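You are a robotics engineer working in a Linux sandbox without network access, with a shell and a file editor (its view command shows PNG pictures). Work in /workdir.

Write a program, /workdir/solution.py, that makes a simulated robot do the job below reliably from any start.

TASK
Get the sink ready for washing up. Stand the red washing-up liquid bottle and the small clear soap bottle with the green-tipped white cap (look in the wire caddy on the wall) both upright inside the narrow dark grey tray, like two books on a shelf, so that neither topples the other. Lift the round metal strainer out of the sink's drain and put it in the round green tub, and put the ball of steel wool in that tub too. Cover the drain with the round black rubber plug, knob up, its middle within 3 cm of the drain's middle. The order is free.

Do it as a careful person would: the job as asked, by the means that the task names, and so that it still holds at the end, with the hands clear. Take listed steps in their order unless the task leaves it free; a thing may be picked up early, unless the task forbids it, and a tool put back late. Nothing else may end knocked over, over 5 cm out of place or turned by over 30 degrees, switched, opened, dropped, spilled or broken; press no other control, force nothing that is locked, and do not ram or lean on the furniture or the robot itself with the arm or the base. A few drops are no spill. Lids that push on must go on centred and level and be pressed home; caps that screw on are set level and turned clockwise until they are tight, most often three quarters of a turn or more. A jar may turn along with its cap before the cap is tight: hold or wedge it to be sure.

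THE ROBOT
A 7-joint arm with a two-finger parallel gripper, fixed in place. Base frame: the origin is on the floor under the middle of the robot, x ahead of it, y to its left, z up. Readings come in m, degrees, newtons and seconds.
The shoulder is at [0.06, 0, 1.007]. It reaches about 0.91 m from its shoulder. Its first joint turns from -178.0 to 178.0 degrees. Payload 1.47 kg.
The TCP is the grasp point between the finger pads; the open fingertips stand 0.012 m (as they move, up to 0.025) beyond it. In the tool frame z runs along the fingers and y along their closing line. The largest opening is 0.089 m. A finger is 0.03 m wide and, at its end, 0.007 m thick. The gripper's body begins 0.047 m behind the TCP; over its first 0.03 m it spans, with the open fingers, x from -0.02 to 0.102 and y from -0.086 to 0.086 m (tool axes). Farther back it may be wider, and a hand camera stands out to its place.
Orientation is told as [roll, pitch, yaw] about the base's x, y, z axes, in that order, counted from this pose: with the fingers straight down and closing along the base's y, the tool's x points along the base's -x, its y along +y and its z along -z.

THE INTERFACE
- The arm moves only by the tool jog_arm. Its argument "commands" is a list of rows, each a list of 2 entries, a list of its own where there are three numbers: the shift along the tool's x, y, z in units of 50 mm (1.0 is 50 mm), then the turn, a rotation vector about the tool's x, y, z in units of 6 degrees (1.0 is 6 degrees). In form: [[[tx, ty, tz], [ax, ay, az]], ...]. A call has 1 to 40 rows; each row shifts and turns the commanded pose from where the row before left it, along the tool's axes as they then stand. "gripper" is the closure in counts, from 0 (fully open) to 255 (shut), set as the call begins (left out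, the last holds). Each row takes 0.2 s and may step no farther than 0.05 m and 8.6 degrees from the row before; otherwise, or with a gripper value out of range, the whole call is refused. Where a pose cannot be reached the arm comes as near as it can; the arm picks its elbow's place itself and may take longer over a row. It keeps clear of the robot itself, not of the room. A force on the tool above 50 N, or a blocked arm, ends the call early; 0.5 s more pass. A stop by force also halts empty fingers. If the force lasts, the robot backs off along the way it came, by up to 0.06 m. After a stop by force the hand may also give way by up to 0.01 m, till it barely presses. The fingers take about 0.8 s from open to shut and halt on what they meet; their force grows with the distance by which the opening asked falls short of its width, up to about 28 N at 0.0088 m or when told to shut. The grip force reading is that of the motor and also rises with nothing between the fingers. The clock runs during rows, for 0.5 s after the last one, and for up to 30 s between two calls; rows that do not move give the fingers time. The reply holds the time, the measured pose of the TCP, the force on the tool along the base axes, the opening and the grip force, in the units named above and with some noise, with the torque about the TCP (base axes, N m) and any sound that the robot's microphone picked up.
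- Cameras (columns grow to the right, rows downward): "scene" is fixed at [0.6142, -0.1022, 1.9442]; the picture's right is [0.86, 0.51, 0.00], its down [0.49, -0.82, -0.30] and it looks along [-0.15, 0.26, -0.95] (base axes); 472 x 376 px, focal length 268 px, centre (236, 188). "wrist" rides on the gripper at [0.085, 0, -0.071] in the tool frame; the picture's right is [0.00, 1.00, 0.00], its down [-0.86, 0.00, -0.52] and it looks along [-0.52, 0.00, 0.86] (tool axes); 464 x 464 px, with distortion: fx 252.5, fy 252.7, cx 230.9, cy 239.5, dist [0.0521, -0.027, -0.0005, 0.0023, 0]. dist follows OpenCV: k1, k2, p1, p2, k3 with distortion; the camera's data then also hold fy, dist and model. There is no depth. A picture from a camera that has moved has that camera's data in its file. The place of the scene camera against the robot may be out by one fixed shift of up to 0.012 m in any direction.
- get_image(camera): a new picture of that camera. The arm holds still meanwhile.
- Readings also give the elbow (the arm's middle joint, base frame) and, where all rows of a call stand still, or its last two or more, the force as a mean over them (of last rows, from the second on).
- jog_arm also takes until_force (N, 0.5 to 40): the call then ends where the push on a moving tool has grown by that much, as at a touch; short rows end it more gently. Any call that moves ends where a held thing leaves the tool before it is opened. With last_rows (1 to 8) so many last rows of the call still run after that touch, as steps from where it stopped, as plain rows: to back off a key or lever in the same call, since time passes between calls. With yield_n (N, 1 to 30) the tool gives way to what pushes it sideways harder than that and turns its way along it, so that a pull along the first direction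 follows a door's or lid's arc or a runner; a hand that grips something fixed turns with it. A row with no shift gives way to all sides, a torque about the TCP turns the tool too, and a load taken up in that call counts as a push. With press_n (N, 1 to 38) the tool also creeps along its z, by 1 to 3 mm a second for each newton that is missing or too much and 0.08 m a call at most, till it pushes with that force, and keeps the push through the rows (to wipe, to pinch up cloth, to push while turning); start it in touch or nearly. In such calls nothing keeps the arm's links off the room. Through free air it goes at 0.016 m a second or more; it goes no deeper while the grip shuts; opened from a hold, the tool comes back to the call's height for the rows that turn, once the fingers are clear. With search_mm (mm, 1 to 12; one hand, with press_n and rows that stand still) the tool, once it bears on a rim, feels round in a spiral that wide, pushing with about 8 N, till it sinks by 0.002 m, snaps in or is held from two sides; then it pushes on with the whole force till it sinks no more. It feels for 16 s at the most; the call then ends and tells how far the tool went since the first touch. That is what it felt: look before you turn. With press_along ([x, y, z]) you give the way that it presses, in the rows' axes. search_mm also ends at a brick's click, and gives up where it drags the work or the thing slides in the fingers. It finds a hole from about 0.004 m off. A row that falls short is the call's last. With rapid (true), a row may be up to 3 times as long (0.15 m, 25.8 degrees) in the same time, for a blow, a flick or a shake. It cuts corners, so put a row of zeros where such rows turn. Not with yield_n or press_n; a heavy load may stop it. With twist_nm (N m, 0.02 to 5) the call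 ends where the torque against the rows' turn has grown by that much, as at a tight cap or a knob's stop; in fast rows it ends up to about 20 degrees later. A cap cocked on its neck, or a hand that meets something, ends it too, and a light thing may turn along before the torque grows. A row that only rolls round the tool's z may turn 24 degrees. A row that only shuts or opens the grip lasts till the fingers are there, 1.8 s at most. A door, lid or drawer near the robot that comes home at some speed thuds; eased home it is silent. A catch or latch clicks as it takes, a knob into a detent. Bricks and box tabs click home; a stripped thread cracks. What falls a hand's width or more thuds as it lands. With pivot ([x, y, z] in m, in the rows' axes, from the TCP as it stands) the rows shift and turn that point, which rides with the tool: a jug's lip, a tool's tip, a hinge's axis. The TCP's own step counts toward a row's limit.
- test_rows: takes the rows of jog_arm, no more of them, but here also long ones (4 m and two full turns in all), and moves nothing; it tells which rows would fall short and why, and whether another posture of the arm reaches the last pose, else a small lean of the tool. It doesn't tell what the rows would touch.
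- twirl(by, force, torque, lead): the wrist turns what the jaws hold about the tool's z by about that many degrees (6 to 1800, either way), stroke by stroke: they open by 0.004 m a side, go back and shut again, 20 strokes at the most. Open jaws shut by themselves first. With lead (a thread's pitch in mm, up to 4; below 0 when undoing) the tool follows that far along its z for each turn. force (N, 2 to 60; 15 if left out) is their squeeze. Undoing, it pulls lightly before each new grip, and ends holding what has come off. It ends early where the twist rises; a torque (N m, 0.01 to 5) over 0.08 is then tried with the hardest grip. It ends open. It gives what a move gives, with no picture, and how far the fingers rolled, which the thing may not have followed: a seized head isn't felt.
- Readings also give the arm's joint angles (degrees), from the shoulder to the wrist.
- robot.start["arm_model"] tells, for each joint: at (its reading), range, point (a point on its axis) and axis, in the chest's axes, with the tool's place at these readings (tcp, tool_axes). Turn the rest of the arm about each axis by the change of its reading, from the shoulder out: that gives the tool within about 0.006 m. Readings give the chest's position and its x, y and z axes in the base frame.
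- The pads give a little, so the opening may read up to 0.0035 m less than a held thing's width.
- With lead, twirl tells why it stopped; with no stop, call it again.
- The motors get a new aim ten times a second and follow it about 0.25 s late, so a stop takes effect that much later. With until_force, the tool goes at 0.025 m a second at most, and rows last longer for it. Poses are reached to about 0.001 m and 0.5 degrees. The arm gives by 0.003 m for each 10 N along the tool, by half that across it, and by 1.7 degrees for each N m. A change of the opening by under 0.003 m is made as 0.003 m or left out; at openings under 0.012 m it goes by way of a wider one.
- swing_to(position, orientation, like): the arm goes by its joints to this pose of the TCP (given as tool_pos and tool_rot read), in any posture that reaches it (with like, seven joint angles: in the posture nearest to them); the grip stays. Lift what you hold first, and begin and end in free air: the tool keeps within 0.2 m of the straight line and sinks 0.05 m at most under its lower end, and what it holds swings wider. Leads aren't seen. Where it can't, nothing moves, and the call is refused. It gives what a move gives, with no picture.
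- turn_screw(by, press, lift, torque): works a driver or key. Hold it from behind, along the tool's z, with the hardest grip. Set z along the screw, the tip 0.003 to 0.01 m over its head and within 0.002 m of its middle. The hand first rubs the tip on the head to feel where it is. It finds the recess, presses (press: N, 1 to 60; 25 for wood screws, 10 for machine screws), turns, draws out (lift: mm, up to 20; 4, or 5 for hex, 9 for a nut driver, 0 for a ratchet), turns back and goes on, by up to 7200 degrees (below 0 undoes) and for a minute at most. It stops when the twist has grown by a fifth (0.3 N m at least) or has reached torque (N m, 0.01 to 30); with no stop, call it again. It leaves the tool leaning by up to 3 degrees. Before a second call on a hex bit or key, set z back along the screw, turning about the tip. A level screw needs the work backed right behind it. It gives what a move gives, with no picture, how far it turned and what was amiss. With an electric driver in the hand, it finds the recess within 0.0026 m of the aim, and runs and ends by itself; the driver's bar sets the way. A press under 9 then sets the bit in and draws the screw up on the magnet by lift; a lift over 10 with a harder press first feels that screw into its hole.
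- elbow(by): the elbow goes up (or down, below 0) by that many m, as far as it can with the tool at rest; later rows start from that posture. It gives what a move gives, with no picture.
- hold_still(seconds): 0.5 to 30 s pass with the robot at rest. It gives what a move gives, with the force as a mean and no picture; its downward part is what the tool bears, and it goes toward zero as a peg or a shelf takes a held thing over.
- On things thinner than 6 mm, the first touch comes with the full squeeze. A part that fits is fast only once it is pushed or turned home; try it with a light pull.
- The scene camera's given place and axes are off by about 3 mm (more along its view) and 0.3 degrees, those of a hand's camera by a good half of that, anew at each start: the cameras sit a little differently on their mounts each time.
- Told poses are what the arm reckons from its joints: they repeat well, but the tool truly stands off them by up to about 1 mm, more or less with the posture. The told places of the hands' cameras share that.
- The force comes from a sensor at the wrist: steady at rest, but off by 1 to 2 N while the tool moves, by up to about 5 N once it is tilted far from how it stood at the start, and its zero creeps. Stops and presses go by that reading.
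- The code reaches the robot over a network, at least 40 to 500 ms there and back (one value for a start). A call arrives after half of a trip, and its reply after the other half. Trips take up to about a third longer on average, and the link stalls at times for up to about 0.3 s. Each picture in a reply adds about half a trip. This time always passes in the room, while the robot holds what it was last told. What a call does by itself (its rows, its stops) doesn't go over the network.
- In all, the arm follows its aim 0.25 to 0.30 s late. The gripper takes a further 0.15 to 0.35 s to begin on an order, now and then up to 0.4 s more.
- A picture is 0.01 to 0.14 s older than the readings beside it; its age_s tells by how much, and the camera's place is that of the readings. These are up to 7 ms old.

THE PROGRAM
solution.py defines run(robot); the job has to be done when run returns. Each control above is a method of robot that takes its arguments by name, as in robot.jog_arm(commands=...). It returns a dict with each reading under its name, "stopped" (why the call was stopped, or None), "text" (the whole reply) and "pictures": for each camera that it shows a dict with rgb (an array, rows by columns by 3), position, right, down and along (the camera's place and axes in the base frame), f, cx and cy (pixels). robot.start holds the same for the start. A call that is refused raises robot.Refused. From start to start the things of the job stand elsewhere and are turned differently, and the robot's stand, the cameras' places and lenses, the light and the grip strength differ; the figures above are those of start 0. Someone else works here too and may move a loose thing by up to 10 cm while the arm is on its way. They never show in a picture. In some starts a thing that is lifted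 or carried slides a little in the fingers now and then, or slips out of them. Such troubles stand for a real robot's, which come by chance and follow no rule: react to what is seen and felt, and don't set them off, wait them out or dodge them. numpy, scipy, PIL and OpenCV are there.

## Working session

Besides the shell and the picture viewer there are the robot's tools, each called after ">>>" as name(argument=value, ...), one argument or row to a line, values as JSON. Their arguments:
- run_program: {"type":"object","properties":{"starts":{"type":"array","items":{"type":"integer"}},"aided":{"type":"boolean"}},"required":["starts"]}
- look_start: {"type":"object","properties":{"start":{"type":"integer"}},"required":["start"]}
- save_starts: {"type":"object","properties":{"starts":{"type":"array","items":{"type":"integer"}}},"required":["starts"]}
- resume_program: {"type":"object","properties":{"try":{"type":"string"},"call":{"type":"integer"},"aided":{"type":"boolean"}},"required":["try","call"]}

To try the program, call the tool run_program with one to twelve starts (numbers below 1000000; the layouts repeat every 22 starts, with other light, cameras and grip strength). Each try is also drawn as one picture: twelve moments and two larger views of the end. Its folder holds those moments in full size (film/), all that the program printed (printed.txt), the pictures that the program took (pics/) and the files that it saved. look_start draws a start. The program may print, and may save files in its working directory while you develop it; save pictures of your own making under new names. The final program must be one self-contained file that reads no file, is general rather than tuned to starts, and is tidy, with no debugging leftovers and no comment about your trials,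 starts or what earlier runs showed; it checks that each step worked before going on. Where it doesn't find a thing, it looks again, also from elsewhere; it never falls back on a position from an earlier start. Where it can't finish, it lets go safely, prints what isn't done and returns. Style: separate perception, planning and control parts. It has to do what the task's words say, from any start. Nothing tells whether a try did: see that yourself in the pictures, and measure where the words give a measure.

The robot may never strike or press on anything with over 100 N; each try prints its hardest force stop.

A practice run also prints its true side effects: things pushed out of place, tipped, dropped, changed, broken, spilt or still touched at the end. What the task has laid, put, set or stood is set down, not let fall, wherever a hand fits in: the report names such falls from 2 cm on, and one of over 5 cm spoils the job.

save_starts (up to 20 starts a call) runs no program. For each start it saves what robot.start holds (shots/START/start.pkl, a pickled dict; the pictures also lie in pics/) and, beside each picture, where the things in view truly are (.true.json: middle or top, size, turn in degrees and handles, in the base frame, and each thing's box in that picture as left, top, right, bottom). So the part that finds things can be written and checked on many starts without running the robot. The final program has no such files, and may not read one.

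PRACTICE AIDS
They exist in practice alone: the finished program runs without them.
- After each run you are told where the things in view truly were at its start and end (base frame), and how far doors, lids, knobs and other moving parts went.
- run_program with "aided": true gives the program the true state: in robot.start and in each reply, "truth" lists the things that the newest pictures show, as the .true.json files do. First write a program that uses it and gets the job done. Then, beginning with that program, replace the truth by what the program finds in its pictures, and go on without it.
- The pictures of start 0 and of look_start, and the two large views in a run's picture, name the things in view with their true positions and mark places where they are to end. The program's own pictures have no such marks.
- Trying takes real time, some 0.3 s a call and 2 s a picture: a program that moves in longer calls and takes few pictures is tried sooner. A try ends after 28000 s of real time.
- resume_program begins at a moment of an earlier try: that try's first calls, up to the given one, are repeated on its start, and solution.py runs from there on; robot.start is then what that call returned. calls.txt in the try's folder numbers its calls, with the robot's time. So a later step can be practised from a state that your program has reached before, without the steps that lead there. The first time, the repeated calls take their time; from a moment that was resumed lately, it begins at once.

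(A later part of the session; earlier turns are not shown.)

```bash
cd /workdir; cat src/c_planning.py
```

```text
# ======================================================================================
# Planning
# ======================================================================================

def hand_axes(azimuth, lean):
    """Tool axes with the fingers leaning from straight down to an azimuth, camera uppermost."""
    z = heading(azimuth) * np.sin(lean) - UP * np.cos(lean)
    x = heading(azimuth) * np.cos(lean) + UP * np.sin(lean)
    return np.stack([x, np.cross(z, x), z], axis=1)


def facing(axes):
    """The azimuth of tool axes whose closing line is level."""
    return float(np.arctan2(axes[0, 1], -axes[1, 1]))


def turn_between(a, b):
    return float(Rotation.from_matrix(a @ b.T).magnitude())


def between(a, b, share):
    turn = Rotation.from_matrix(b.axes @ a.axes.T).as_rotvec()
    return Pose(a.place + share * (b.place - a.place),
                Rotation.from_rotvec(share * turn).as_matrix() @ a.axes)


class Kinematics:
    """The arm's model; every method works on many postures at once."""

    def __init__(self, start):
        model = start["arm_model"]
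        chest = Pose(np.array(start["chest position"], float), np.array(start["chest axes"], float).T)
        self.rest, self.limits = np.radians(model["at"]), np.radians(model["range"])
        self.points = chest.outer(model["point"])
        self.axes = unit(np.array(model["axis"]) @ chest.axes.T)
        self.tool = Pose(chest.outer(model["tcp"]),
                         Rotation.from_matrix(chest.axes @ np.array(model["tool_axes"]).T).as_matrix())

    def azimuth(self, point):
        """The direction from the shoulder to a point."""
        return float(np.arctan2(point[1] - self.points[0, 1], point[0] - self.points[0, 0]))

    def chain(self, joints):
        """The joints' points and axes, and the tool's place and axes."""
        turn, shift = np.tile(np.eye(3), (len(joints), 1, 1)), np.zeros((len(joints), 3))
        points, axes = [], []
        for point, axis, angle in zip(self.points, self.axes, (joints - self.rest).T):
            points.append(turn @ point + shift)
            axes.append(turn @ axis)
            turn = turn @ Rotation.from_rotvec(angle[:, None] * axis).as_matrix()
            shift = points[-1] - turn @ point
        return np.stack(points, 1), np.stack(axes, 1), turn @ self.tool.place + shift, turn @ self.tool.axes

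    def pose(self, joints):
        _, _, places, axes = self.chain(joints[None])
        return Pose(places[0], axes[0])

    def solve(self, poses):
        """Elbow-up postures for tool poses, and which of them truly reach their pose."""
        places, goals = np.array([p.place for p in poses]), np.array([p.axes for p in poses])
        joints = np.tile(np.radians([0.0, 15, 0, 100, 0, 50, 0]), (len(poses), 1))
        joints[:, 0] = [self.azimuth(p.outer([0, 0, -0.24])) for p in poses]
        joints[:, 6] = 0.8 * wrap(joints[:, 0] - [facing(axes) for axes in goals])
        unwanted = np.array([0, 0, 0.35, 0, 0.12, 0, 0.03])
        for count in range(45):
            points, axes, place, turn = self.chain(joints)
            twist = Rotation.from_matrix(goals @ turn.transpose(0, 2, 1)).as_rotvec()
            miss = np.concatenate([places - place, 0.25 * twist], axis=1)
            jacobian = np.concatenate([np.cross(axes, place[:, None] - points), 0.25 * axes], axis=2)
            inverse = jacobian @ np.linalg.inv(jacobian.transpose(0, 2, 1) @ jacobian + 1e-4 * np.eye(6))
            relax = -unwanted * joints * (2.0 if count < 36 else 0.0)
            rest = miss - np.einsum("nij,ni->nj", jacobian, relax)
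            step = relax + np.einsum("nij,nj->ni", inverse, rest)
            step *= np.minimum(1, 0.3 / (np.abs(step).max(axis=1, keepdims=True) + 1e-9))
            joints = np.clip(joints + step, self.limits[:, 0] + 8 * DEG, self.limits[:, 1] - 8 * DEG)
            joints[:, 3] = np.maximum(joints[:, 3], 36 * DEG)
        return joints, np.linalg.norm(miss, axis=1) < 5e-4

    def spheres(self, joints, extra):
        """Balls that fill the arm, and further ones (x, y, z, radius) that ride with the tool."""
        points, axes, place, turn = self.chain(joints)
        elbow, wrist, flange = points[:, 3], points[:, 5], points[:, 6]
        forearm = wrist - 0.14 * axes[:, 4]
        balls = [(elbow + d * axes[:, 3], 0.06) for d in (-0.06, 0.02)]
        balls += [(elbow + share * (forearm - elbow), 0.055) for share in (0.35, 0.7, 1.0)]
        balls += [(wrist - d * axes[:, 4] - 0.06 * axes[:, 5], 0.04) for d in (0.05, 0.1)]
        balls += [(wrist + d * axes[:, 5], 0.049) for d in (-0.065, -0.035, 0.0, 0.03)]
        balls += [(flange + d * axes[:, 6], 0.045) for d in (-0.115, -0.075, -0.035, 0.005, 0.04)]
        centres = np.concatenate([np.stack([centre for centre, _ in balls], axis=1),
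                                  np.einsum("nij,kj->nki", turn, extra[:, :3]) + place[:, None]], axis=1)
        return centres, np.concatenate([[radius for _, radius in balls], extra[:, 3]])


def hand_balls(opening, fingers=True, load=None):
    """Balls (x, y, z, radius) in the tool's frame that fill the hand, its camera and its load."""
    balls = [(0.085, 0, -0.075, 0.028), (0.06, 0, -0.1, 0.03)]
    for side in (-1, 1):
        balls += [(0, side * 0.018, -0.07, 0.026), (0, side * (opening / 4 + 0.046), -0.058, 0.019)]
        if fingers:
            balls += [(0, side * (opening / 2 + 0.01), -0.025, 0.018)]
            balls += [(x, side * (opening / 2 + 0.003), fingertip(opening) - 0.008, 0.009)
                      for x in (-0.008, 0.008)]
    if load:
        shape = SHAPES[load.name]
        radius = min(shape.height / 2, shape.half[1], 0.012)
        for z in np.linspace(radius, max(shape.height - radius, radius), 1 + int(shape.height / 0.035)):
            for way in np.arange(8) * np.pi / 4:
                spot = heading(way) * [*(shape.half - radius), 0] + z * UP
                balls.append((*load.pose.outer(spot), radius + 0.002))
    return np.array(balls)


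class Obstacles:
    """The fixed kitchen and the loose things, as boxes, rods and upright tubes."""

    def __init__(self, room, things):
        self.room, self.things = room, things
        x0, x1, y0, y1 = BASIN
        front, wall = WORKTOP[0], 0.255
        blocks = np.array([
            (front, x0, -2, 2, 0, COUNTER_Z + 0.003), (x1 - 0.015, wall, -2, 2, 0, COUNTER_Z + 0.003),
            (front, wall, -2, y0 + 0.015, 0, COUNTER_Z), (front, wall, y1 - 0.015, 2, 0, COUNTER_Z),
            (front, wall, -2, 2, 0, DRAIN_Z - 0.005),           # the basin's floor
            (wall, 1, -2, 2, 0, 1.07), (0.29, 1, -2, 2, 0, 3),  # wall and window
            (0.25, 1, 0.16, 2, 0, 3), (0.25, 1, -2, -0.28, 0, 3),   # curtains
            (0.163, wall, 0.008, 0.26, 0.9, CADDY_RAIL_Z),      # caddy
            (0.165, 0.2, -0.33, -0.215, 1.03, 1.31),            # towel
            (0.058, 0.2, -0.595, -0.345, 0.8, 0.87),            # utensil holder: pan
            (0.095, 0.2, -0.595, -0.345, 0.8, 1.05),            # utensil holder: rack
            (0.19, wall, -0.69, -0.31, 0.8, 1.08),              # cutting board
            (-0.33, 0.0, -0.93, -0.865, 0.8, 0.885),            # bottle brush
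            (-0.12, wall, -1.5, -0.97, 0.8, 0.96),              # dish rack
            (0.12, 0.22, 0.1, 0.27, 0.8, 0.86),                 # soap dish
            (-0.15, wall, 0.45, 1.2, 0.8, 1.1),                 # pots and paper roll
        ], float)
        self.boxes = [(Pose(block.reshape(3, 2).mean(axis=1)), np.diff(block.reshape(3, 2)).ravel() / 2)
                      for block in blocks]
        self.rods = [
            ((0.17, -2, 1.3), (0.17, 2, 1.3), 0.012),                   # rail
            ((0.155, 0.145, 1.135), (0.165, 0.135, 1.32), 0.024),       # hanging brush
            ((0.163, -0.128, 0.97), (0.163, -0.128, 1.06), 0.033),      # mixer
            ((0.163, -0.128, 1.075), (0.095, -0.187, 1.088), 0.018),    # its lever
            ((0.21, -0.21, 1.01), (0.21, -0.05, 1.01), 0.03),           # its pipes
            ((0.163, -0.128, 0.965), (0.03, -0.245, 0.985), 0.018),     # spout
            ((0.02, -0.252, 0.975), (0.02, -0.252, 0.915), 0.022),      # its outlet
            ((0.135, 0.26, 0.83), (0.135, 0.26, 0.91), 0.035),          # filter tap
            ((0.138, 0.257, 0.93), (0.08, 0.195, 0.99), 0.02),          # its neck
            ((0.08, 0.195, 0.99), (0.05, 0.168, 0.96), 0.02),           # its outlet
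            ((0.08, -0.67, 0.94), (0.14, -0.67, 0.94), 0.02),           # colander's handle
        ]
        self.tubes = [((0.107, -0.819, z), -1, radius, 0.95 - z)        # colander
                      for z, radius in ((0.82, 0.1), (0.86, 0.118), (0.915, 0.135))]
        for name, pose in things.items():
            shape, pose = SHAPES[name], room.inverse() @ pose
            if shape.is_round:
                self.tubes.append((pose.place, 0.07 if name == "tub" else -1, shape.half[0], shape.height))
            else:
                height = shape.sections[-2, 0] if name in CAPS else shape.height
                self.boxes.append((pose @ Pose(UP * height / 2), np.array([*shape.half, height / 2])))
            if name in CAPS:
                self.rods.append((pose.outer(UP * height), pose.outer(UP * (CAPS[name].height - 0.012)), 0.02))

    def without(self, *names):
        return Obstacles(self.room, {k: pose for k, pose in self.things.items() if k not in names})

    def distance(self, points, counter=True):
        """From each point to the nearest obstacle; below 0 inside one."""
        points = self.room.inner(points)
        least = np.full(points.shape[:-1], np.inf)
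        excesses = [np.abs(pose.inner(points)) - half for pose, half in self.boxes[0 if counter else 5:]]
        for foot, inner, outer, height in self.tubes:
            offset = points - foot
            radius = np.linalg.norm(offset[..., :2], axis=-1)
            excesses.append(np.stack([np.maximum(inner - radius, radius - outer),
                                      np.abs(offset[..., 2] - height / 2) - height / 2], axis=-1))
        for excess in excesses:
            least = np.minimum(least, np.linalg.norm(np.maximum(excess, 0), axis=-1)
                               + np.minimum(excess.max(axis=-1), 0))
        for a, b, radius in self.rods:
            along, offset = np.subtract(b, a), points - a
            share = np.clip(offset @ along / (along @ along), 0, 1)
            least = np.minimum(least, np.linalg.norm(offset - share[..., None] * along, axis=-1) - radius)
        return least


@dataclass(frozen=True)
class Grip:
    """How a thing is taken from above."""
    low: float          # the fingers' lowest corner, above the thing's foot
    bite: float         # the middle of the held part, above that corner
    width: float        # of the held part
    held: tuple         # the least and most opening that tells it is held
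    opening: float      # on the way in
    release: float      # opening when letting go
    lift: float         # straight up, to get it clear
    leans: tuple        # degrees, the most liked first
    rolls: tuple = (0,)     # degrees by which the hand may tip sideways
    along: float = 0.0      # on a lying bottle, from its foot to the held part


GRIPS = {
    "soap": Grip(0.090, 0.011, 0.032, (0.018, 0.042), 0.064, 0.052, 0.074, (37, 42, 48)),
    "red": Grip(0.188, 0.008, 0.031, (0.024, 0.038), 0.070, 0.056, 0.095, (25, 20, 30, 15, 36, 8)),
    "wool": Grip(0.003, 0.012, 0.050, (0.012, 0.056), 0.076, 0.058, 0.060,
                 (20, 25, 15, 30, 8, 35, 41, 48, 55, 62, 68), (0, -14, 14)),
    "strainer": Grip(0.005, 0.016, 0.008, (0.003, 0.013), 0.032, 0.024, 0.065, (15, 20, 10, 25, 30, 35)),
    "plug": Grip(0.014, 0.011, 0.017, (0.008, 0.026), 0.058, 0.040, 0.040, (8, 0, 15, 22)),
}
LYING_GRIPS = {
    "soap": Grip(0.005, 0.016, 0.032, (0.018, 0.042), 0.060, 0.052, 0.04,
                 (-25, -15, 0, 15, 25, 35, 45), along=0.104),
    "red": Grip(0.008, 0.017, 0.078, (0.066, 0.083), 0.089, 0.089, 0.04, (-20, -10, 0, 10, 20), along=0.125),
}
BELLY_GRIP = Grip(0.003, 0.014, 0.070, (0.036, 0.076), 0.089, 0.089, 0.05,       # soap, cap down in the drain
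                  (0, -10, 10, -20, 20, -30, 30), along=0.04)
HOVER = 0.075
LEG_COST = 0.5


@dataclass(frozen=True)
class Load:
    """A thing in the hand, its pose in the tool's frame, and the grip on it."""
    name: str
    pose: Pose
    grip: Grip


def grip_for(name, pose):
    if not pose.lies:
        return GRIPS[name]
    is_sunk = name == "soap" and pose.outer(LYING_GRIPS[name].along * UP)[2] < BASIN_Z + 0.012
    return BELLY_GRIP if is_sunk else LYING_GRIPS[name]


def grasp_pose(grip, thing, azimuth, lean, roll=0.0):
    """The tool pose that has a thing's held part in the middle of the pads."""
    if lean < 0:
        return grasp_pose(grip, thing, azimuth + np.pi, -lean) @ Pose.level(0, 0, 0, np.pi)
    if thing.lies:
        azimuth += wrap(thing.bearing - azimuth, np.pi)
        thing = Pose(thing.outer(grip.along * UP) - (grip.low + grip.bite) * UP)
    axes, slope = hand_axes(azimuth, lean), max(np.tan(lean), 1e-6)
    near, far = -grip.bite * slope, min(grip.bite / slope, 0.03 / np.cos(lean) - grip.bite * slope)
    corner = thing.place + grip.low * UP - heading(azimuth) * (near + far) / 2
    if roll:
        axes = Rotation.from_rotvec(roll * heading(azimuth)).as_matrix() @ axes
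        corner = corner + abs(np.sin(roll)) * 0.44 * grip.opening * UP
    return Pose(corner - axes @ [-0.015, 0, fingertip(grip.width)], axes)


def approach_pose(grip, grasp):
    """Where the hand waits and looks before it goes in; the soap is come at from the front."""
    return grasp.shifted(-0.06 * grasp.axes[:, 2] + 0.02 * UP if grip is GRIPS["soap"] else HOVER * UP)


@dataclass(frozen=True)
class Goal:
    """Where a thing is to be set down."""
    pose: Pose
    rise: float             # the way in begins so far above it
    cost: float = 0.0
    beyond: float = 0.0     # the wool goes so much farther, as the hand faces


class Planner:
    """Chooses grasps, places to look from, and ways between poses."""

    def __init__(self, start, mount):
        self.arm = Kinematics(start)
        self.mount = mount      # the wrist camera's pose in the tool's frame

    def clearance(self, joints, obstacles, balls):
        centres, radii = self.arm.spheres(joints, balls)
        return (obstacles.distance(centres) - radii).min(axis=1)

    def strain(self, poses, obstacles, balls):
        """A cost for each tool pose: high near obstacles or the arm's limits, inf where it can't be."""
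        joints, reached = self.arm.solve(poses)
        gap = self.clearance(joints, obstacles, balls)
        cost = (3 * np.maximum(1 - gap / 0.035, 0) ** 2
                + np.maximum(60 * DEG - joints[:, 3], 0) ** 2 / (20 * DEG) ** 2
                + np.maximum(joints[:, 3] - 150 * DEG, 0) ** 2 / (15 * DEG) ** 2
                + joints ** 2 @ [0, 0, 0.3, 0, 0.15, 0, 0.05])
        return np.where(reached & (gap > 0.002), cost, np.inf)

    def stroke_strain(self, pairs, obstacles, opening):
        """The cost of short straight strokes, each given by its two ends."""
        cost = self.strain([pose for pair in pairs for pose in pair], obstacles,
                           hand_balls(opening, fingers=False))
        return cost.reshape(-1, 2).max(axis=1)

    def setting_poses(self, name, held, goal):
        """Tool poses that bring a held thing to a goal; the wool may be set down at any lean."""
        azimuths = self.arm.azimuth(goal.pose.place) + np.arange(-60, 61, 15) * DEG
        if name == "wool":
            return [grasp_pose(GRIPS[name], goal.pose.shifted(goal.beyond * heading(azimuth)),
                               azimuth, lean * DEG)
                    for azimuth in azimuths for lean in (10, 17, 24, 30, 36, 42)]
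        turns = (0.0,) if goal.pose.lies else (0.0, np.pi)
        if SHAPES[name].is_round:
            turns = azimuths - facing(goal.pose.axes @ held.axes.T)
        return [Pose(goal.pose.place, about_z(turn) @ goal.pose.axes) @ held.inverse() for turn in turns]

    def placings(self, name, helds, goals, obstacles, liked=None):
        """For each pose of a thing in the tool's frame: the cost, goal and tool pose of its best
        setting down. Tool axes near `liked` are preferred."""
        if name == "wool" and len(helds) > 1:
            return self.placings(name, helds[:1], goals, obstacles, liked) * len(helds)
        options = [(index, goal, tool) for index, held in enumerate(helds) for goal in goals
                   for tool in self.setting_poses(name, held, goal)]
        costs = self.stroke_strain([(tool, tool.shifted(goal.rise * UP)) for _, goal, tool in options],
                                   obstacles.without(name), GRIPS[name].release)
        best = [(np.inf, None, None)] * len(helds)
        for cost, (index, goal, tool) in zip(costs, options):
            cost += goal.cost + (0 if liked is None else turn_between(liked, tool.axes))
            if cost < best[index][0]:
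                best[index] = (cost, goal, tool)
        return best

    def transfer(self, name, goals, obstacles):
        """The cost and the (azimuth, lean, roll) of the best grasp from which a goal can be reached."""
        thing = obstacles.things[name]
        grip, around = grip_for(name, thing), obstacles.without(name)
        azimuths = self.arm.azimuth(thing.place) + np.arange(-120, 121, 10) * DEG
        if thing.lies:
            azimuths, around = thing.bearing + np.array([0, np.pi]), obstacles
        slopes = list(product(grip.leans, grip.rolls))
        angles = [(azimuth, lean * DEG, roll * DEG) for lean, roll in slopes for azimuth in azimuths]
        grasps = [grasp_pose(grip, thing, *pair) for pair in angles]
        costs = np.maximum(*(self.stroke_strain(
            [(grasp, end(grasp)) for grasp in grasps], around, opening) for end, opening in (
                (lambda grasp: approach_pose(grip, grasp), grip.opening),
                (lambda grasp: grasp.shifted(grip.lift * UP), grip.width))))
        costs += np.repeat([0.06 * grip.leans.index(lean) + 1.2 * bool(roll) for lean, roll in slopes],
                           len(azimuths))
        chosen = np.flatnonzero(np.isfinite(costs))
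        if SHAPES[name].is_round:
            chosen = np.argmin(costs.reshape(len(slopes), -1), axis=1) + len(azimuths) * np.arange(len(slopes))
        if len(chosen) == 0:
            return np.inf, None
        placings = self.placings(name, [grasps[k].inverse() @ thing for k in chosen], goals, obstacles)
        totals = costs[chosen] + [placing[0] for placing in placings]
        best = int(np.argmin(totals))
        return totals[best], angles[chosen[best]] if np.isfinite(totals[best]) else None

    def sequence(self, names, room, things):
        """The best order for moving some things, and the end of the tray for the soap (1 or -1)."""
        def cost(order, side):
            placed, total = dict(things), 0.3 * order.index("wool") if "wool" in order else 0.0
            for rank, name in enumerate(order):
                if {name, HOLDERS[name]} - {None} <= set(placed):
                    goals = goals_for(name, placed, room, side)
                    total += min(self.transfer(name, goals, Obstacles(room, placed))[0], 30 - 2 * rank)
                    placed[name] = goals[0].pose
            return total

        last = [name for name in ("strainer", "plug") if name in names]
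        orders = [order for order in permutations(name for name in names if name not in last)
                  if [name for name in order if name in CAPS] != ["red", "soap"]]
        options = list(product(orders, (1, -1) if set(CAPS) <= set(names) else (1,)))
        order, side = min(options, key=lambda option: cost(*option)) if len(options) > 1 else options[0]
        return [*order, *last], side

    def vantage(self, target, distance, obstacles, balls, slant=0.0, turn=0.0):
        """A tool pose that shows a point from about `slant` off straight above, or None.

        `turn` is the liked azimuth, counted from the arm's own direction.
        """
        sight = Rotation.from_rotvec([0, 10 * DEG, 0]).apply(self.mount.axes[:, 2])
        poses, costs = [], []
        for swing, far, lean in product(np.arange(-45, 46, 15) * DEG, (1.0, 0.85, 1.2, 1.45),
                                        np.arange(10, 81, 7) * DEG):
            axes = hand_axes(self.arm.azimuth(target) + turn + swing, lean)
            way = axes @ sight
            poses.append(Pose(target - far * distance * way - axes @ self.mount.place, axes))
            costs.append(((np.arccos(-way[2]) - slant) / (22 * DEG)) ** 2 + (swing / (40 * DEG)) ** 2
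                         + (np.log(far) / 0.3) ** 2)
        costs = costs + self.strain(poses, obstacles, balls)
        return poses[np.argmin(costs)] if np.isfinite(costs.min()) else None

    def standoff(self, above, rim, obstacles, balls):
        """A pose short of `above` from which the camera sees past the load to a holder's rim."""
        back = -heading(facing(above.axes))
        poses, costs = [], []
        for far, rise in product((0.03, 0.05, 0.07, 0.09, 0.12), (0.02, 0.05, 0.09)):
            poses.append(above.shifted(far * back + rise * UP))
            x, y, depth = (poses[-1] @ self.mount).inner(rim).T
            cut_off = np.maximum(np.abs(x), np.abs(y)) > 0.85 * depth
            behind_hand = y > np.maximum(0.1 * depth, 0.7 * np.abs(x))
            costs.append(((far - 0.07) / 0.035) ** 2 + 8 * rise + 8 * np.mean(cut_off | behind_hand))
        costs = costs + self.strain(poses, obstacles, balls)
        return poses[np.argmin(costs)] if np.isfinite(costs.min()) else above

    def route(self, joints, tool, goal, obstacles, balls, load=None):
        """Postures to swing through, one after the other, to a tool pose; None if there is no way."""
        aside = np.cross(UP, unit(goal.place - tool.place + 1e-6))
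        top = max(tool.place[2], goal.place[2])
        stops = [end.shifted(rise * UP - back * heading(self.arm.azimuth(end.place)))
                 for end in (tool, goal) for rise, back in product((0, 0.04, 0.09, 0.16, 0.24), (0, 0.08))
                 if rise or back]
        for share, shift, z in product((0.25, 0.5, 0.75), (-0.12, 0, 0.12), (0.98, 1.08, 1.18, top)):
            middle = between(tool, goal, share)
            stops.append(Pose(at_height(middle.place + shift * aside, z), middle.axes))
        postures, reached = self.arm.solve([goal] + stops)
        if not reached[0]:
            return None
        reached[1:] &= self.clearance(postures[1:], obstacles, balls) > 0.02
        nodes = np.vstack([joints, postures[reached]])
        least_gap = min(0.008, self.clearance(nodes[:2], obstacles, balls).min() - 0.006)

        def leg_costs(legs, count=None):
            a, b = nodes[np.transpose(legs)]
            count = count or 6 + int(np.abs(b - a).max() / (2.5 * DEG))
            return self.leg_costs(a, b, count, obstacles, balls, load, least_gap)

        if leg_costs([(0, 1)])[0] < joint_travel(nodes[0], nodes[1]) + 2 * LEG_COST:
            return nodes[1:2]
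        legs = np.transpose(np.triu_indices(len(nodes), 1))
        costs, checked = np.full((len(nodes),) * 2, np.inf), set()
        costs[tuple(legs.T)] = leg_costs(legs, 3)
        while path := shortest_path(costs):
            fresh = [leg for leg in map(tuple, np.sort([path[:-1], path[1:]], axis=0).T) if leg not in checked]
            if not fresh:
                return nodes[path[1:]]
            checked.update(fresh)
            costs[tuple(np.transpose(fresh))] = leg_costs(fresh)
        return None

    def leg_costs(self, a, b, count, obstacles, balls, load, least_gap):
        """What swings between postures cost in travel, near misses, and tilting or baring a load."""
        joints = np.linspace(a, b, count)
        once, again = np.unique(joints.reshape(-1, 7).round(6), axis=0, return_inverse=True)
        again = again.reshape(count, -1)
        gap = self.clearance(once, obstacles, balls)[again]
        places, axes = (values[again] for values in self.arm.chain(once)[2:])
        risk = 60 * np.maximum(1 - gap / 0.04, 0) ** 2
        if load:
            ups = axes[..., 2, :]
            wobble = np.linalg.norm(ups - np.linspace(ups[0], ups[-1], count), axis=-1)
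            overhang = WORKTOP[0] + 0.06 - obstacles.room.inner(places)[..., 0]
            risk += 2 * (wobble / (5 * DEG)) ** 2 + 150 * np.maximum(overhang, 0)
            risk += 15 * np.maximum(places[..., 2] - COUNTER_Z - 0.1, 0)
        steps = np.linalg.norm(np.diff(places, axis=0), axis=-1) + 0.002
        costs = LEG_COST + joint_travel(a, b) + np.sum(steps * (risk[1:] + risk[:-1]) / 2, axis=0)
        sinks = places[..., 2].min(axis=0) < places[[0, -1], :, 2].min(axis=0) - 0.04
        return np.where(sinks | (gap.min(axis=0) < least_gap), np.inf, costs)


def joint_travel(a, b):
    return np.linalg.norm((a - b) * [2, 2, 1, 1.5, 0.5, 0.7, 0.4], axis=-1)


def shortest_path(costs):
    """The cheapest chain of nodes from node 0 to node 1, or None."""
    totals, before = dijkstra(np.where(np.isfinite(costs), costs, 0), directed=False, indices=0,
                              return_predecessors=True)
    if not np.isfinite(totals[1]):
        return None
    path = [1]
    while path[0] != 0:
        path.insert(0, int(before[path[0]]))
    return path


def goals_for(name, things, room, side):
    """Where a thing may be set down. `side` (1 or -1) tells the soap's end of the tray."""
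    if name == "plug":
        return [Goal(Pose(at_height(room.place, DRAIN_Z)), 0.05)]
    if name in CAPS:
        tray, other = things["tray"], things.get("red" if name == "soap" else "soap")
        way = room.axes[:, 1] * (side if name == "soap" else -side)
        if other and stands_in("tray", tray, other.place):
            way = tray.place - other.place
        along = np.copysign(0.05 if name == "soap" else 0.044, way @ tray.axes[:, 0])
        place = at_height(tray.outer([along, 0, 0]), TRAY_FLOOR_Z)
        return [Goal(Pose(place, about_z(tray.yaw)), 0.094)]
    tub = at_height(things["tub"].place, TUB_FLOOR_Z)
    if name == "wool":
        return [Goal(Pose(tub + high * UP), 0.078 - high, cost + 100 * high, beyond)
                for beyond, cost in ((0.031, 0), (0.015, 1.5), (0.0, 2.5)) for high in (0, 0.009)]
    wool = things.get("wool")
    away = at_height(tub - wool.place, 0) if wool and stands_in("tub", things["tub"], wool.place) else 0 * UP
    return [Goal(Pose(tub + share * away * min(0.5, 0.014 / (np.linalg.norm(away) + 1e-9))), 0.076, 1 - share)
            for share in (1, 0)]


def parking_goals(name, obstacles):
    """Free places on the worktop, well back from its edge, to stand a thing for a while."""
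    x0, x1, y0, y1 = WORKTOP
    yaw = obstacles.things.get("tray", obstacles.room).yaw
    spots = obstacles.room.outer([(x, y, COUNTER_Z) for x in np.arange(x0 + 0.08, x1, 0.03)
                                  for y in np.arange(y0 + 0.08, y1 - 0.08, 0.03)])
    margins = obstacles.without(name).distance(spots + 0.01 * UP, counter=False) - SHAPES[name].half[0]
    turns = (0,) if SHAPES[name].is_round else (0, 45, -45, 90)
    return [Goal(Pose(spots[k], about_z(yaw + turn * DEG)), 0.04, abs(turn) / 90 + max(1 - margins[k] / 0.05, 0))
            for k in np.argsort(-margins)[:12] if margins[k] > 0.012 for turn in turns]


def laying_goals(name, room):
    """Places in the basin where a bottle that lies awkwardly can be laid, to be taken up better."""
    return [Goal(laid(name, room.outer([-0.125, along * (MARKS[name] - CAPS[name].height / 2), BASIN_Z]),
                      room.yaw + along * np.pi / 2), 0.04) for along in (1, -1)]
```

```bash
cd /workdir; cat dev/hook.py; cat dev/mv.py dev/mv2.py dev/common.py; ls runs | tail -30
```

```text
# ---- development hook (not part of the final program)
import pickle as _pickle, time as _time, traceback as _tb
_NAMES={'washing-up liquid bottle':'red','dish soap bottle':'soap','drain strainer':'strainer','small plastic tub':'tub','steel scourer':'wool','sink plug':'plug','storage tray':'tray','plug hole':'drain'}
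_D=dict(n=0,truth={},t=0,shots=[],job=None)
_F=open('log.txt','w')
def _log(*a): print('%6.1f'%_D['t'],*a,flush=True,file=_F)
def _truth(r):
    for t in r.get('truth') or []:
        n=_NAMES.get(t['name'])
        if n:
            old=_D['truth'].get(n); held=_D.setdefault('held',set()); c=np.array(t.get('centre',t.get('top')))
            job=_D['job']
            if job and job.arm.load: held.add(job.arm.load.name)
            was=n in held
            if was and not (job.arm.load and job.arm.load.name==n): held.discard(n); _log('   REST',n,t.get('centre'),'tilt',t.get('tilt'))
            if old is not None and job and not was and np.linalg.norm(c-np.array(old.get('centre',old.get('top'))))>0.004: _log('   TRUTH',n,old.get('centre'),'->',t.get('centre'),'yaw',old.get('yaw'),t.get('yaw'),'tilt',t.get('tilt'))
            _D['truth'][n]=t
def _err(n,pose):
    t=_D['truth'].get(n)
    if not t: return ''
    c=np.array(t.get('centre',t.get('top'))); h=t['size'][2]/2 if len(t['size'])>2 else 0
    e=(pose.outer([0,0,h])-c)*1000
    return 'err %.1f %.1f %.1f'%tuple(e)+(' yaw %.1f'%np.degrees(wrap(pose.yaw-np.radians(t['yaw']+(90 if n=='drain' else 0)),np.pi)) if n in('red','soap','tray','drain') else '')+(' truetilt %s'%t['tilt'] if t.get('tilt') else '')
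class _Robot:
    def __init__(s,r): s.r=r; s.start=r.start; s.Refused=r.Refused; _truth(r.start)
    def __getattr__(s,k):
        f=getattr(s.r,k)
        def call(**kw):
            try: r=f(**kw)
            except s.Refused as e: _log('   REFUSED',k,str(e)[:160]); raise
            _D['t']=r.get('time',_D['t']); _truth(r)
            if k=='get_image':
                job=_D['job']; _D['n']+=1
                tag='/'.join(f.name for f in _tb.extract_stack()[:-1] if not f.name.startswith(('_','<')) and f.name not in('run','look','call','main','work','attempt','look_at'))
                _pickle.dump(dict(picture=r['pictures'][kw['camera']],truth=r.get('truth'),tag=tag,tool=(job.arm.tool.place,job.arm.tool.axes),opening=job.arm.opening,room=job.scene.room and (job.scene.room.place,job.scene.room.axes),
                    load=job.arm.load and (job.arm.load.name,job.arm.load.pose.place,job.arm.load.pose.axes),things={k:(p.place,p.axes) for k,p in job.scene.things.items()}),open('v%03d.pkl'%_D['n'],'wb'))
                _log('  pic',_D['n'],tag)
            elif r.get('stopped') or kw.get('gripper')==255 or 'sound' in r and r['sound']: _log('  ',k,r.get('tool_pos'),'w',r.get('grip_width'),'F',r.get('wrist_force'),r.get('sound',''),(r.get('stopped') or '').replace('the force on the tool changed by as much as was asked; the commanded pose now lies on the row','TOUCH')[:28 if 'as was asked' in (r.get('stopped') or '') else 250])
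            return r
        return call
def _wrap(cls,name,after):
    f=getattr(cls,name)
    def _g(self,*a,**k):
        t0=_time.process_time()
        try: r=f(self,*a,**k)
        except Setback as e: _log('SETBACK in',name,e); raise
        after(self,r,a,_time.process_time()-t0); return r
    setattr(cls,name,_g)
_ft=find_thing
def find_thing(view,name,room,rectangle,z,*a):
    s=_ft(view,name,room,rectangle,z,*a)
    _log('    find',name,'%.2f'%(rectangle[1]-rectangle[0]),'none' if s is None else 'sup %.2f vis %.2f %s'%(s.support,s.visible,_err(name,s.pose))+(' LIES' if s.pose.lies else ''))
    return s
_tc=tub_contents
def tub_contents(*a):
    r=_tc(*a); _log('    find tub contents %.3f'%r[1]); return r
_wrap(Scout,'find_kitchen',lambda j,r,a,t:_log('room',_err('drain',j.scene.room.shifted(DRAIN_Z*UP))))
_wrap(Scout,'measure_soap',lambda j,r,a,t:_log('soap',r,_err('soap',j.scene.things['soap']),'tilt %.0f'%np.degrees(j.scene.things['soap'].tilt)))
_wrap(Planner,'sequence',lambda j,r,a,t:_log('order',*r[0],r[1],'cpu %.1f'%t))
_wrap(Handler,'close_in',lambda j,r,a,t:_log('grasp',a[0],'az %.0f lean %.0f'%(np.degrees(facing(r[1].axes)-j.scene.room.yaw),np.degrees(np.arccos(-r[1].axes[2,2]))),_err(a[0],j.scene.things[a[0]])))
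_wrap(Handler,'pick',lambda j,r,a,t:_log('picked',a[0],'cpu %.1f'%t))
_wrap(Handler,'place',lambda j,r,a,t:_log('placed',a[0],'cpu %.1f'%t))
_wrap(Handler,'line_up',lambda j,r,a,t:_log('lined',a[0],'az %.0f lean %.0f'%(np.degrees(facing(r[1].axes)-j.scene.room.yaw),np.degrees(np.arccos(-r[1].axes[2,2]))),'held',_err(a[0],j.arm.tool@j.arm.load.pose),'tilt %.1f'%np.degrees((j.arm.tool@j.arm.load.pose).tilt)))
_wrap(Handler,'lower',lambda j,r,a,t:_log('lowered',r<0.035,'%.1f mm'%(1000*r)))
_wrap(Scout,'search',lambda j,r,a,t:_log('searched',a[0]))
_wrap(Scout,'inspect',lambda j,r,a,t:_log('inspected, lost:',j.scene.lost))
_wrap(Pilot,'look_at',lambda j,r,a,t:None)
_wrap(Handler,'placing',lambda j,r,a,t:r[0].rise<0.045 and _log('ASIDE',j.scene.room.inner(r[0].pose.place).round(3),'lies',r[0].pose.lies,'az %.0f lean %.0f'%(np.degrees(facing(r[1].axes)-j.scene.room.yaw),np.degrees(np.arccos(-r[1].axes[2,2])))))
def run(robot):
    job=Job(_Robot(robot)); _D['job']=job
    try: job.run()
    except Exception: _log('EXC',_tb.format_exc()[-700:]); print('EXC',_tb.format_exc()[-120:])
    _log('END cpu %.0f'%_time.process_time(),'undone',job.undone(),dict(job.tries))

_ts=slanting_soap
def slanting_soap(v,p):
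    s=_ts(v,p); _log('    turned sup %.2f vis %.2f'%(s.support,s.visible))
    return s
import pickle,sys,cv2,numpy as np,glob
# usage: mv.py run cols scale numbers...
d=glob.glob('/workdir/runs/%s*'%sys.argv[1])[0]; cols,sc=int(sys.argv[2]),float(sys.argv[3])
ns=[]
for a in sys.argv[4:]:
    if '-' in a: x,y=a.split('-'); ns+=range(int(x),int(y)+1)
    else: ns.append(int(a))
ims=[]
for n in ns:
    try: r=pickle.load(open(f'{d}/v{n:03d}.pkl','rb'))
    except FileNotFoundError: continue
    im=np.zeros((464,472,3),np.uint8); a=r['picture']['rgb'][:,:,::-1]; im[:a.shape[0],:a.shape[1]]=a
    im=cv2.resize(im,None,fx=sc,fy=sc,interpolation=cv2.INTER_CUBIC if sc>1 else cv2.INTER_AREA); cv2.putText(im,'%d %s'%(n,r['tag'][-28:]),(5,16),0,0.5,(0,255,255),1); ims.append(im)
while len(ims)%cols: ims.append(ims[0]*0)
cv2.imwrite('/workdir/view/a.png',np.vstack([np.hstack(ims[i:i+cols]) for i in range(0,len(ims),cols)]))
import pickle,sys,cv2,numpy as np,glob
# usage: mv2.py cols scale run:n ...
cols,sc=int(sys.argv[1]),float(sys.argv[2]); ims=[]
for a in sys.argv[3:]:
    run,ns=a.split(':')
    for n in ns.split(','):
        r=pickle.load(open(f'/workdir/runs/{run}/v{int(n):03d}.pkl','rb'))
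        im=np.zeros((464,472,3),np.uint8); a=r['picture']['rgb'][:,:,::-1]; im[:a.shape[0],:a.shape[1]]=a
        im=cv2.resize(im,None,fx=sc,fy=sc,interpolation=cv2.INTER_CUBIC if sc>1 else cv2.INTER_AREA); cv2.putText(im,'%s %s'%(run,n),(5,16),0,0.5,(0,255,255),1); ims.append(im)
while len(ims)%cols: ims.append(ims[0]*0)
cv2.imwrite('/workdir/view/a.png',np.vstack([np.hstack(ims[i:i+cols]) for i in range(0,len(ims),cols)]))
import sys,glob,pickle,json,time
import numpy as np, cv2
np.set_printoptions(suppress=True,precision=4,linewidth=160)
def load_src(parts='abcde'):
    import types
    m=types.ModuleType('sol'); sys.modules['sol']=m
    for f in sorted(glob.glob('/workdir/src/*.py')):
        if f.split('/')[-1][0] in parts: exec(compile(open(f).read(),f,'exec'),m.__dict__)
    return m
NAMES={'washing-up liquid bottle':'red','dish soap bottle':'soap','drain strainer':'strainer','small plastic tub':'tub','steel scourer':'wool','sink plug':'plug','door tray':'tray','plug hole':'drain'}
def truth_of(S,things):
    out={}
    for t in things:
        if t['name'] in NAMES:
            n=NAMES[t['name']]; c=t.get('centre',t.get('top')); z=t['foot_top_z'][0] if 'foot_top_z' in t else (0.82 if n=='tray' else 0)
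            out[n]=S.Pose.level(c[0],c[1],z,np.radians(t['yaw']+(90 if n=='drain' else 0)))
    return out
def start(S,s):
    d=pickle.load(open(f'/workdir/shots/{s}/start.pkl','rb'))
    return d,truth_of(S,json.load(open(f'/workdir/shots/{s}/pics/000_scene.true.json'))['things'])
def tile(ims,cols):
    h=max(i.shape[0] for i in ims); w=max(i.shape[1] for i in ims)
    ims=[cv2.copyMakeBorder(i,0,h-i.shape[0],0,w-i.shape[1],0) for i in ims]
    while len(ims)%cols: ims.append(ims[0]*0)
    return np.vstack([np.hstack(ims[i:i+cols]) for i in range(0,len(ims),cols)])
def shot(S,run,n):
    d=glob.glob('/workdir/runs/%s*'%run)[0]
    r=pickle.load(open(f'{d}/v{n:03d}.pkl','rb')) if isinstance(n,int) else pickle.load(open(n,'rb'))
    return unpack(S,r)
def unpack(S,r):
    r['tool']=S.Pose(*r['tool']); r['room']=r['room'] and S.Pose(*r['room']); r['things']={k:S.Pose(*p) for k,p in r['things'].items()}
    r['load']=r['load'] and S.Load(r['load'][0],S.Pose(*r['load'][1:3]),None)
    v=S.View(r['picture'])
    if 'dist' in r['picture']: v.hide_hand(r['tool'],r['opening'])
    r['view']=v
    r['T']=truth_of(S,r['truth'] or [])
    return r
def corpus(S,pattern='0*',tags=None):
    for f in sorted(glob.glob('/workdir/runs/%s/v*.pkl'%pattern)):
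        r=pickle.load(open(f,'rb'))
        if not r['truth'] or 'dist' not in r['picture'] or (tags and not any(t in r['tag'] for t in tags)): continue
        r=unpack(S,r); r['id']=f.split('/')[-2].replace('_start','_')+':'+f[-7:-4]
        if r['load']:
            for sh in (S.SHAPES[r['load'].name],S.CAPS.get(r['load'].name)):
                if sh: r['view'].hide((r['tool']@r['load'].pose).outer(sh.points),margin=8)
        r['tilt']={NAMES[t['name']]:t.get('tilt',0) for t in r['truth'] if t['name'] in NAMES}
        yield r
013_start28
014_start28
015_start28
016_start28
016_start31
017_start28
018_start0
018_start1
018_start2
018_start3
018_start4
018_start5
018_start6
018_start8
019_start0
019_start1
019_start12
019_start13
019_start2
019_start9
020_start0
020_start14
020_start15
020_start16
020_start17
020_start18
020_start19
020_start20
020_start21
020_start22
```

```bash
cd /workdir; sed -n '/DROP/,$p' runs/020_start15/log.txt | cut -c1-170 | head -70
```

```text
 222.9 DROP strainer [-0.108 -0.225  0.925]
 228.5    jog_arm [0.541, -0.1758, 0.9242] w 0.0 F [-0.6, 0.3, -0.1]  
 228.5 SETBACK in line_up the strainer slipped
 228.5 SETBACK in place the strainer slipped
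 231.2    REST strainer [0.519, -0.027, 0.674] tilt 2
 233.6   pic 28 free_hand/release
 233.6     find strainer 0.04 sup 0.00 vis 1.00 err 19.3 -165.2 -1.0 truetilt 2
 240.0   pic 29 survey
 240.0     find tray 0.04 sup 0.64 vis 0.61 err 1.0 -2.1 -0.0 yaw 0.3
 240.0     find tub 0.04 sup 0.74 vis 1.00 err 1.0 0.8 -0.0
 240.0     find plug 0.04 sup 0.87 vis 1.00 err 1.0 0.5 -0.5 truetilt 1
 240.0 order strainer plug 1 cpu 0.0
 247.8   pic 30 search
 247.8     find strainer 0.22 sup 0.12 vis 1.00 err 3.6 -91.3 -1.0 truetilt 2
 251.9   pic 31 search
 251.9     find strainer 0.04 sup 0.02 vis 1.00 err 127.6 75.2 -45.0 truetilt 2
 254.9   pic 32 search
 254.9     find strainer 0.30 sup 0.25 vis 1.00 err 130.8 76.4 -1.0 truetilt 2
 258.7   pic 33 search
 258.7     find strainer 0.45 sup 0.00 vis 1.00 err 153.9 -456.8 159.0 truetilt 2
 262.5   pic 34 search
 262.5     find strainer 0.45 sup 0.01 vis 1.00 err 115.7 -444.2 159.0 truetilt 2
 265.9   pic 35 search
 265.9     find tub contents 0.048
 270.3   pic 36 search
 270.3     find strainer 0.22 sup 0.00 vis 1.00 err -15.0 -106.3 -1.0 truetilt 2
 274.5   pic 37 search
 274.5     find strainer 0.04 sup 0.25 vis 1.00 err 127.6 76.6 -45.0 truetilt 2
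 277.8   pic 38 search
 277.8     find strainer 0.30 sup 0.10 vis 1.00 err 110.1 65.0 -1.0 truetilt 2
 281.5   pic 39 search
 281.5     find strainer 0.45 sup 0.14 vis 1.00 err 52.8 -314.4 159.0 truetilt 2
 284.6   pic 40 search
 284.6     find strainer 0.45 sup 0.10 vis 1.00 err 89.3 -449.2 159.0 truetilt 2
 287.8   pic 41 search
 287.8     find tub contents 0.045
 293.8   pic 42 search
 293.8     find strainer 0.22 sup 0.00 vis 1.00 err -86.7 -138.5 -1.0 truetilt 2
 298.1   pic 43 search
 298.1     find strainer 0.04 sup 0.29 vis 1.00 err 131.5 74.1 -45.0 truetilt 2
 302.1   pic 44 search
 302.1     find strainer 0.30 sup 0.23 vis 1.00 err 110.8 82.1 -1.0 truetilt 2
 305.4   pic 45 search
 305.4     find strainer 0.45 sup 0.00 vis 1.00 err 57.1 -310.4 159.0 truetilt 2
 311.0   pic 46 search
 311.0     find strainer 0.45 sup 0.49 vis 1.00 err -38.2 -709.9 159.0 truetilt 2
 313.5   pic 47 search
 313.5     find tub contents 0.048
 313.5 SETBACK in search the strainer isn't to be seen
 318.7   pic 48 survey
 318.7     find tray 0.04 sup 0.63 vis 0.60 err 1.4 -2.3 -0.0 yaw 0.6
 318.7     find tub 0.04 sup 0.76 vis 1.00 err 1.5 0.5 -0.0
 318.7     find plug 0.04 sup 0.89 vis 1.00 err 1.5 0.3 -0.5 truetilt 1
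 318.7 order strainer plug 1 cpu 0.0
 325.1   pic 49 search
 325.1     find strainer 0.22 sup 0.11 vis 1.00 err 3.6 -91.3 -1.0 truetilt 2
 329.1   pic 50 search
 329.1     find strainer 0.04 sup 0.02 vis 1.00 err 128.3 75.2 -45.0 truetilt 2
 332.6   pic 51 search
 332.6     find strainer 0.30 sup 0.24 vis 1.00 err 130.8 76.4 -1.0 truetilt 2
 336.5   pic 52 search
 336.5     find strainer 0.45 sup 0.00 vis 1.00 err 153.9 -456.1 159.0 truetilt 2
 339.5   pic 53 search
 339.5     find strainer 0.45 sup 0.04 vis 1.00 err 113.3 -446.3 159.0 truetilt 2
 343.0   pic 54 search
 343.0     find tub contents 0.048
 347.4   pic 55 search
 347.4     find strainer 0.22 sup 0.00 vis 1.00 err -14.3 -107.0 -1.0 truetilt 2
 351.9   pic 56 search
 351.9     find strainer 0.04 sup 0.26 vis 1.00 err 127.9 76.6 -45.0 truetilt 2
```

```bash
cd /workdir; python3 dev/mv2.py 4 0.85 020_start15:28,30,32,38,44,46 020_start14:28,29; sed -n '/DROP/,$p' runs/020_start18/log.txt | cut -c1-150 | head -44; sed -n '/DROP/,$p' runs/020_start21/log.txt | cut -c1-150 | head -44
```

```text
 326.9 DROP plug [-0.177 -0.201  0.913]
 331.9    jog_arm [0.37, -0.1526, 0.9133] w 0.0 F [-0.3, 0.6, 0.1]  
 331.9 SETBACK in line_up the plug slipped
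 331.9 SETBACK in place the plug slipped
 334.2    REST plug [0.422, -0.09, 0.677] tilt 2
 336.4   pic 42 free_hand/release
 336.4     find plug 0.04 sup 0.09 vis 1.00 err -56.2 -69.3 -1.5 truetilt 2
 341.4   pic 43 survey
 341.4     find tray 0.04 sup 0.85 vis 0.58 err 0.7 0.1 0.0 yaw 0.2
 341.4     find tub 0.04 sup 0.63 vis 1.00 err 0.6 0.3 0.0
 341.4 order plug 1 cpu 0.0
 347.6   pic 44 search
 347.6     find plug 0.22 sup 1.00 vis 1.00 err 0.2 0.3 -1.5 truetilt 2
 347.6 searched plug
 352.4   pic 45 pick/close_in/is_at
 352.4     find plug 0.04 sup 0.62 vis 1.00 err -0.3 -0.9 -1.5 truetilt 2
 355.5   pic 46 pick/close_in/is_at
 355.5     find plug 0.04 sup 0.48 vis 0.87 err -0.5 -1.1 -1.5 truetilt 2
 360.3   pic 47 pick/close_in/search
 360.3     find plug 0.22 sup 1.00 vis 1.00 err -0.5 -1.1 -1.5 truetilt 2
 360.3 searched plug
 364.1   pic 48 pick/close_in/is_at
 364.1     find plug 0.04 sup 0.67 vis 1.00 err -0.3 -0.8 -1.5 truetilt 2
 367.2   pic 49 pick/close_in/is_at
 367.2     find plug 0.04 sup 0.47 vis 0.88 err -0.8 -0.9 -1.5 truetilt 2
 371.9   pic 50 pick/close_in/search
 371.9     find plug 0.22 sup 1.00 vis 1.00 err -0.4 -1.0 -1.5 truetilt 2
 371.9 searched plug
 375.8   pic 51 pick/close_in/is_at
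 375.8     find plug 0.04 sup 0.67 vis 1.00 err -0.6 -0.8 -1.5 truetilt 2
 378.9   pic 52 pick/close_in/is_at
 378.9     find plug 0.04 sup 0.47 vis 0.88 err -0.7 -1.1 -1.5 truetilt 2
 383.8   pic 53 pick/close_in/search
 383.8     find plug 0.22 sup 1.00 vis 1.00 err -0.3 -1.1 -1.5 truetilt 2
 383.8 searched plug
 387.7   pic 54 pick/close_in/is_at
 387.7     find plug 0.04 sup 0.67 vis 1.00 err -1.0 -0.7 -1.5 truetilt 2
 390.8   pic 55 pick/close_in/is_at
 390.8     find plug 0.04 sup 0.47 vis 0.87 err -0.6 -0.7 -1.5 truetilt 2
 395.6   pic 56 pick/close_in/search
 395.6     find plug 0.22 sup 1.00 vis 1.00 err -0.4 -0.9 -1.5 truetilt 2
 395.6 searched plug
 399.5   pic 57 pick/close_in/is_at
 399.5     find plug 0.04 sup 0.65 vis 1.00 err -0.8 -0.8 -1.5 truetilt 2
 257.0 DROP plug [-0.124 -0.281  0.973]
 263.1    jog_arm [0.5258, -0.2323, 0.9728] w 0.0 F [-0.1, 0.2, -0.1]  
 263.1 SETBACK in line_up the plug slipped
 263.1 SETBACK in place the plug slipped
 265.6    REST plug [0.528, -0.234, 0.838] tilt 0
 267.8   pic 37 free_hand/release
 267.8     find plug 0.04 sup 0.71 vis 1.00 err -0.3 -0.2 -2.5
 272.1   pic 38 survey
 272.1     find tray 0.04 sup 0.58 vis 0.60 err 10.4 0.1 0.0 yaw 6.9
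 272.1     find tub 0.04 sup 0.71 vis 1.00 err -0.3 -2.4 0.0
 272.1     find plug 0.04 sup 0.00 vis 0.19 err 1.0 2.2 -2.5
 272.1     find plug 0.24 sup 0.38 vis 0.53 err -93.6 21.3 -2.5
 272.1 order plug 1 cpu 0.0
 277.0   pic 39 pick/close_in/is_at
 277.0     find plug 0.04 sup 0.51 vis 1.00 err -0.8 -1.1 -2.5
 281.1   pic 40 pick/close_in/is_at
 281.1     find plug 0.04 sup 0.47 vis 0.82 err -1.3 -1.3 -2.5
 286.6   pic 41 pick/close_in/search
 286.6     find plug 0.22 sup 0.71 vis 1.00 err 1.4 -1.6 -2.5
 286.6 searched plug
 291.0   pic 42 pick/close_in/is_at
 291.0     find plug 0.04 sup 0.53 vis 1.00 err -1.1 -1.1 -2.5
 294.3   pic 43 pick/close_in/is_at
 294.3     find plug 0.04 sup 0.46 vis 0.83 err -0.4 -0.8 -2.5
 299.8   pic 44 pick/close_in/search
 299.8     find plug 0.22 sup 0.69 vis 1.00 err 1.0 -1.3 -2.5
 299.8 searched plug
 304.2   pic 45 pick/close_in/is_at
 304.2     find plug 0.04 sup 0.56 vis 1.00 err -0.6 -0.8 -2.5
 307.5   pic 46 pick/close_in/is_at
 307.5     find plug 0.04 sup 0.45 vis 0.82 err -0.7 -0.9 -2.5
 313.0   pic 47 pick/close_in/search
 313.0     find plug 0.22 sup 0.70 vis 1.00 err 1.7 -1.8 -2.5
 313.0 searched plug
 317.4   pic 48 pick/close_in/is_at
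 317.4     find plug 0.04 sup 0.52 vis 1.00 err -1.0 -1.0 -2.5
 320.7   pic 49 pick/close_in/is_at
 320.7     find plug 0.04 sup 0.49 vis 0.80 err -0.6 -0.8 -2.5
 326.0   pic 50 pick/close_in/search
 326.0     find plug 0.22 sup 0.71 vis 1.00 err 1.7 -1.4 -2.5
 326.0 searched plug
 330.4   pic 51 pick/close_in/is_at
 330.4     find plug 0.04 sup 0.65 vis 1.00 err 0.3 -0.0 -2.5
 333.7   pic 52 pick/close_in/is_at
```

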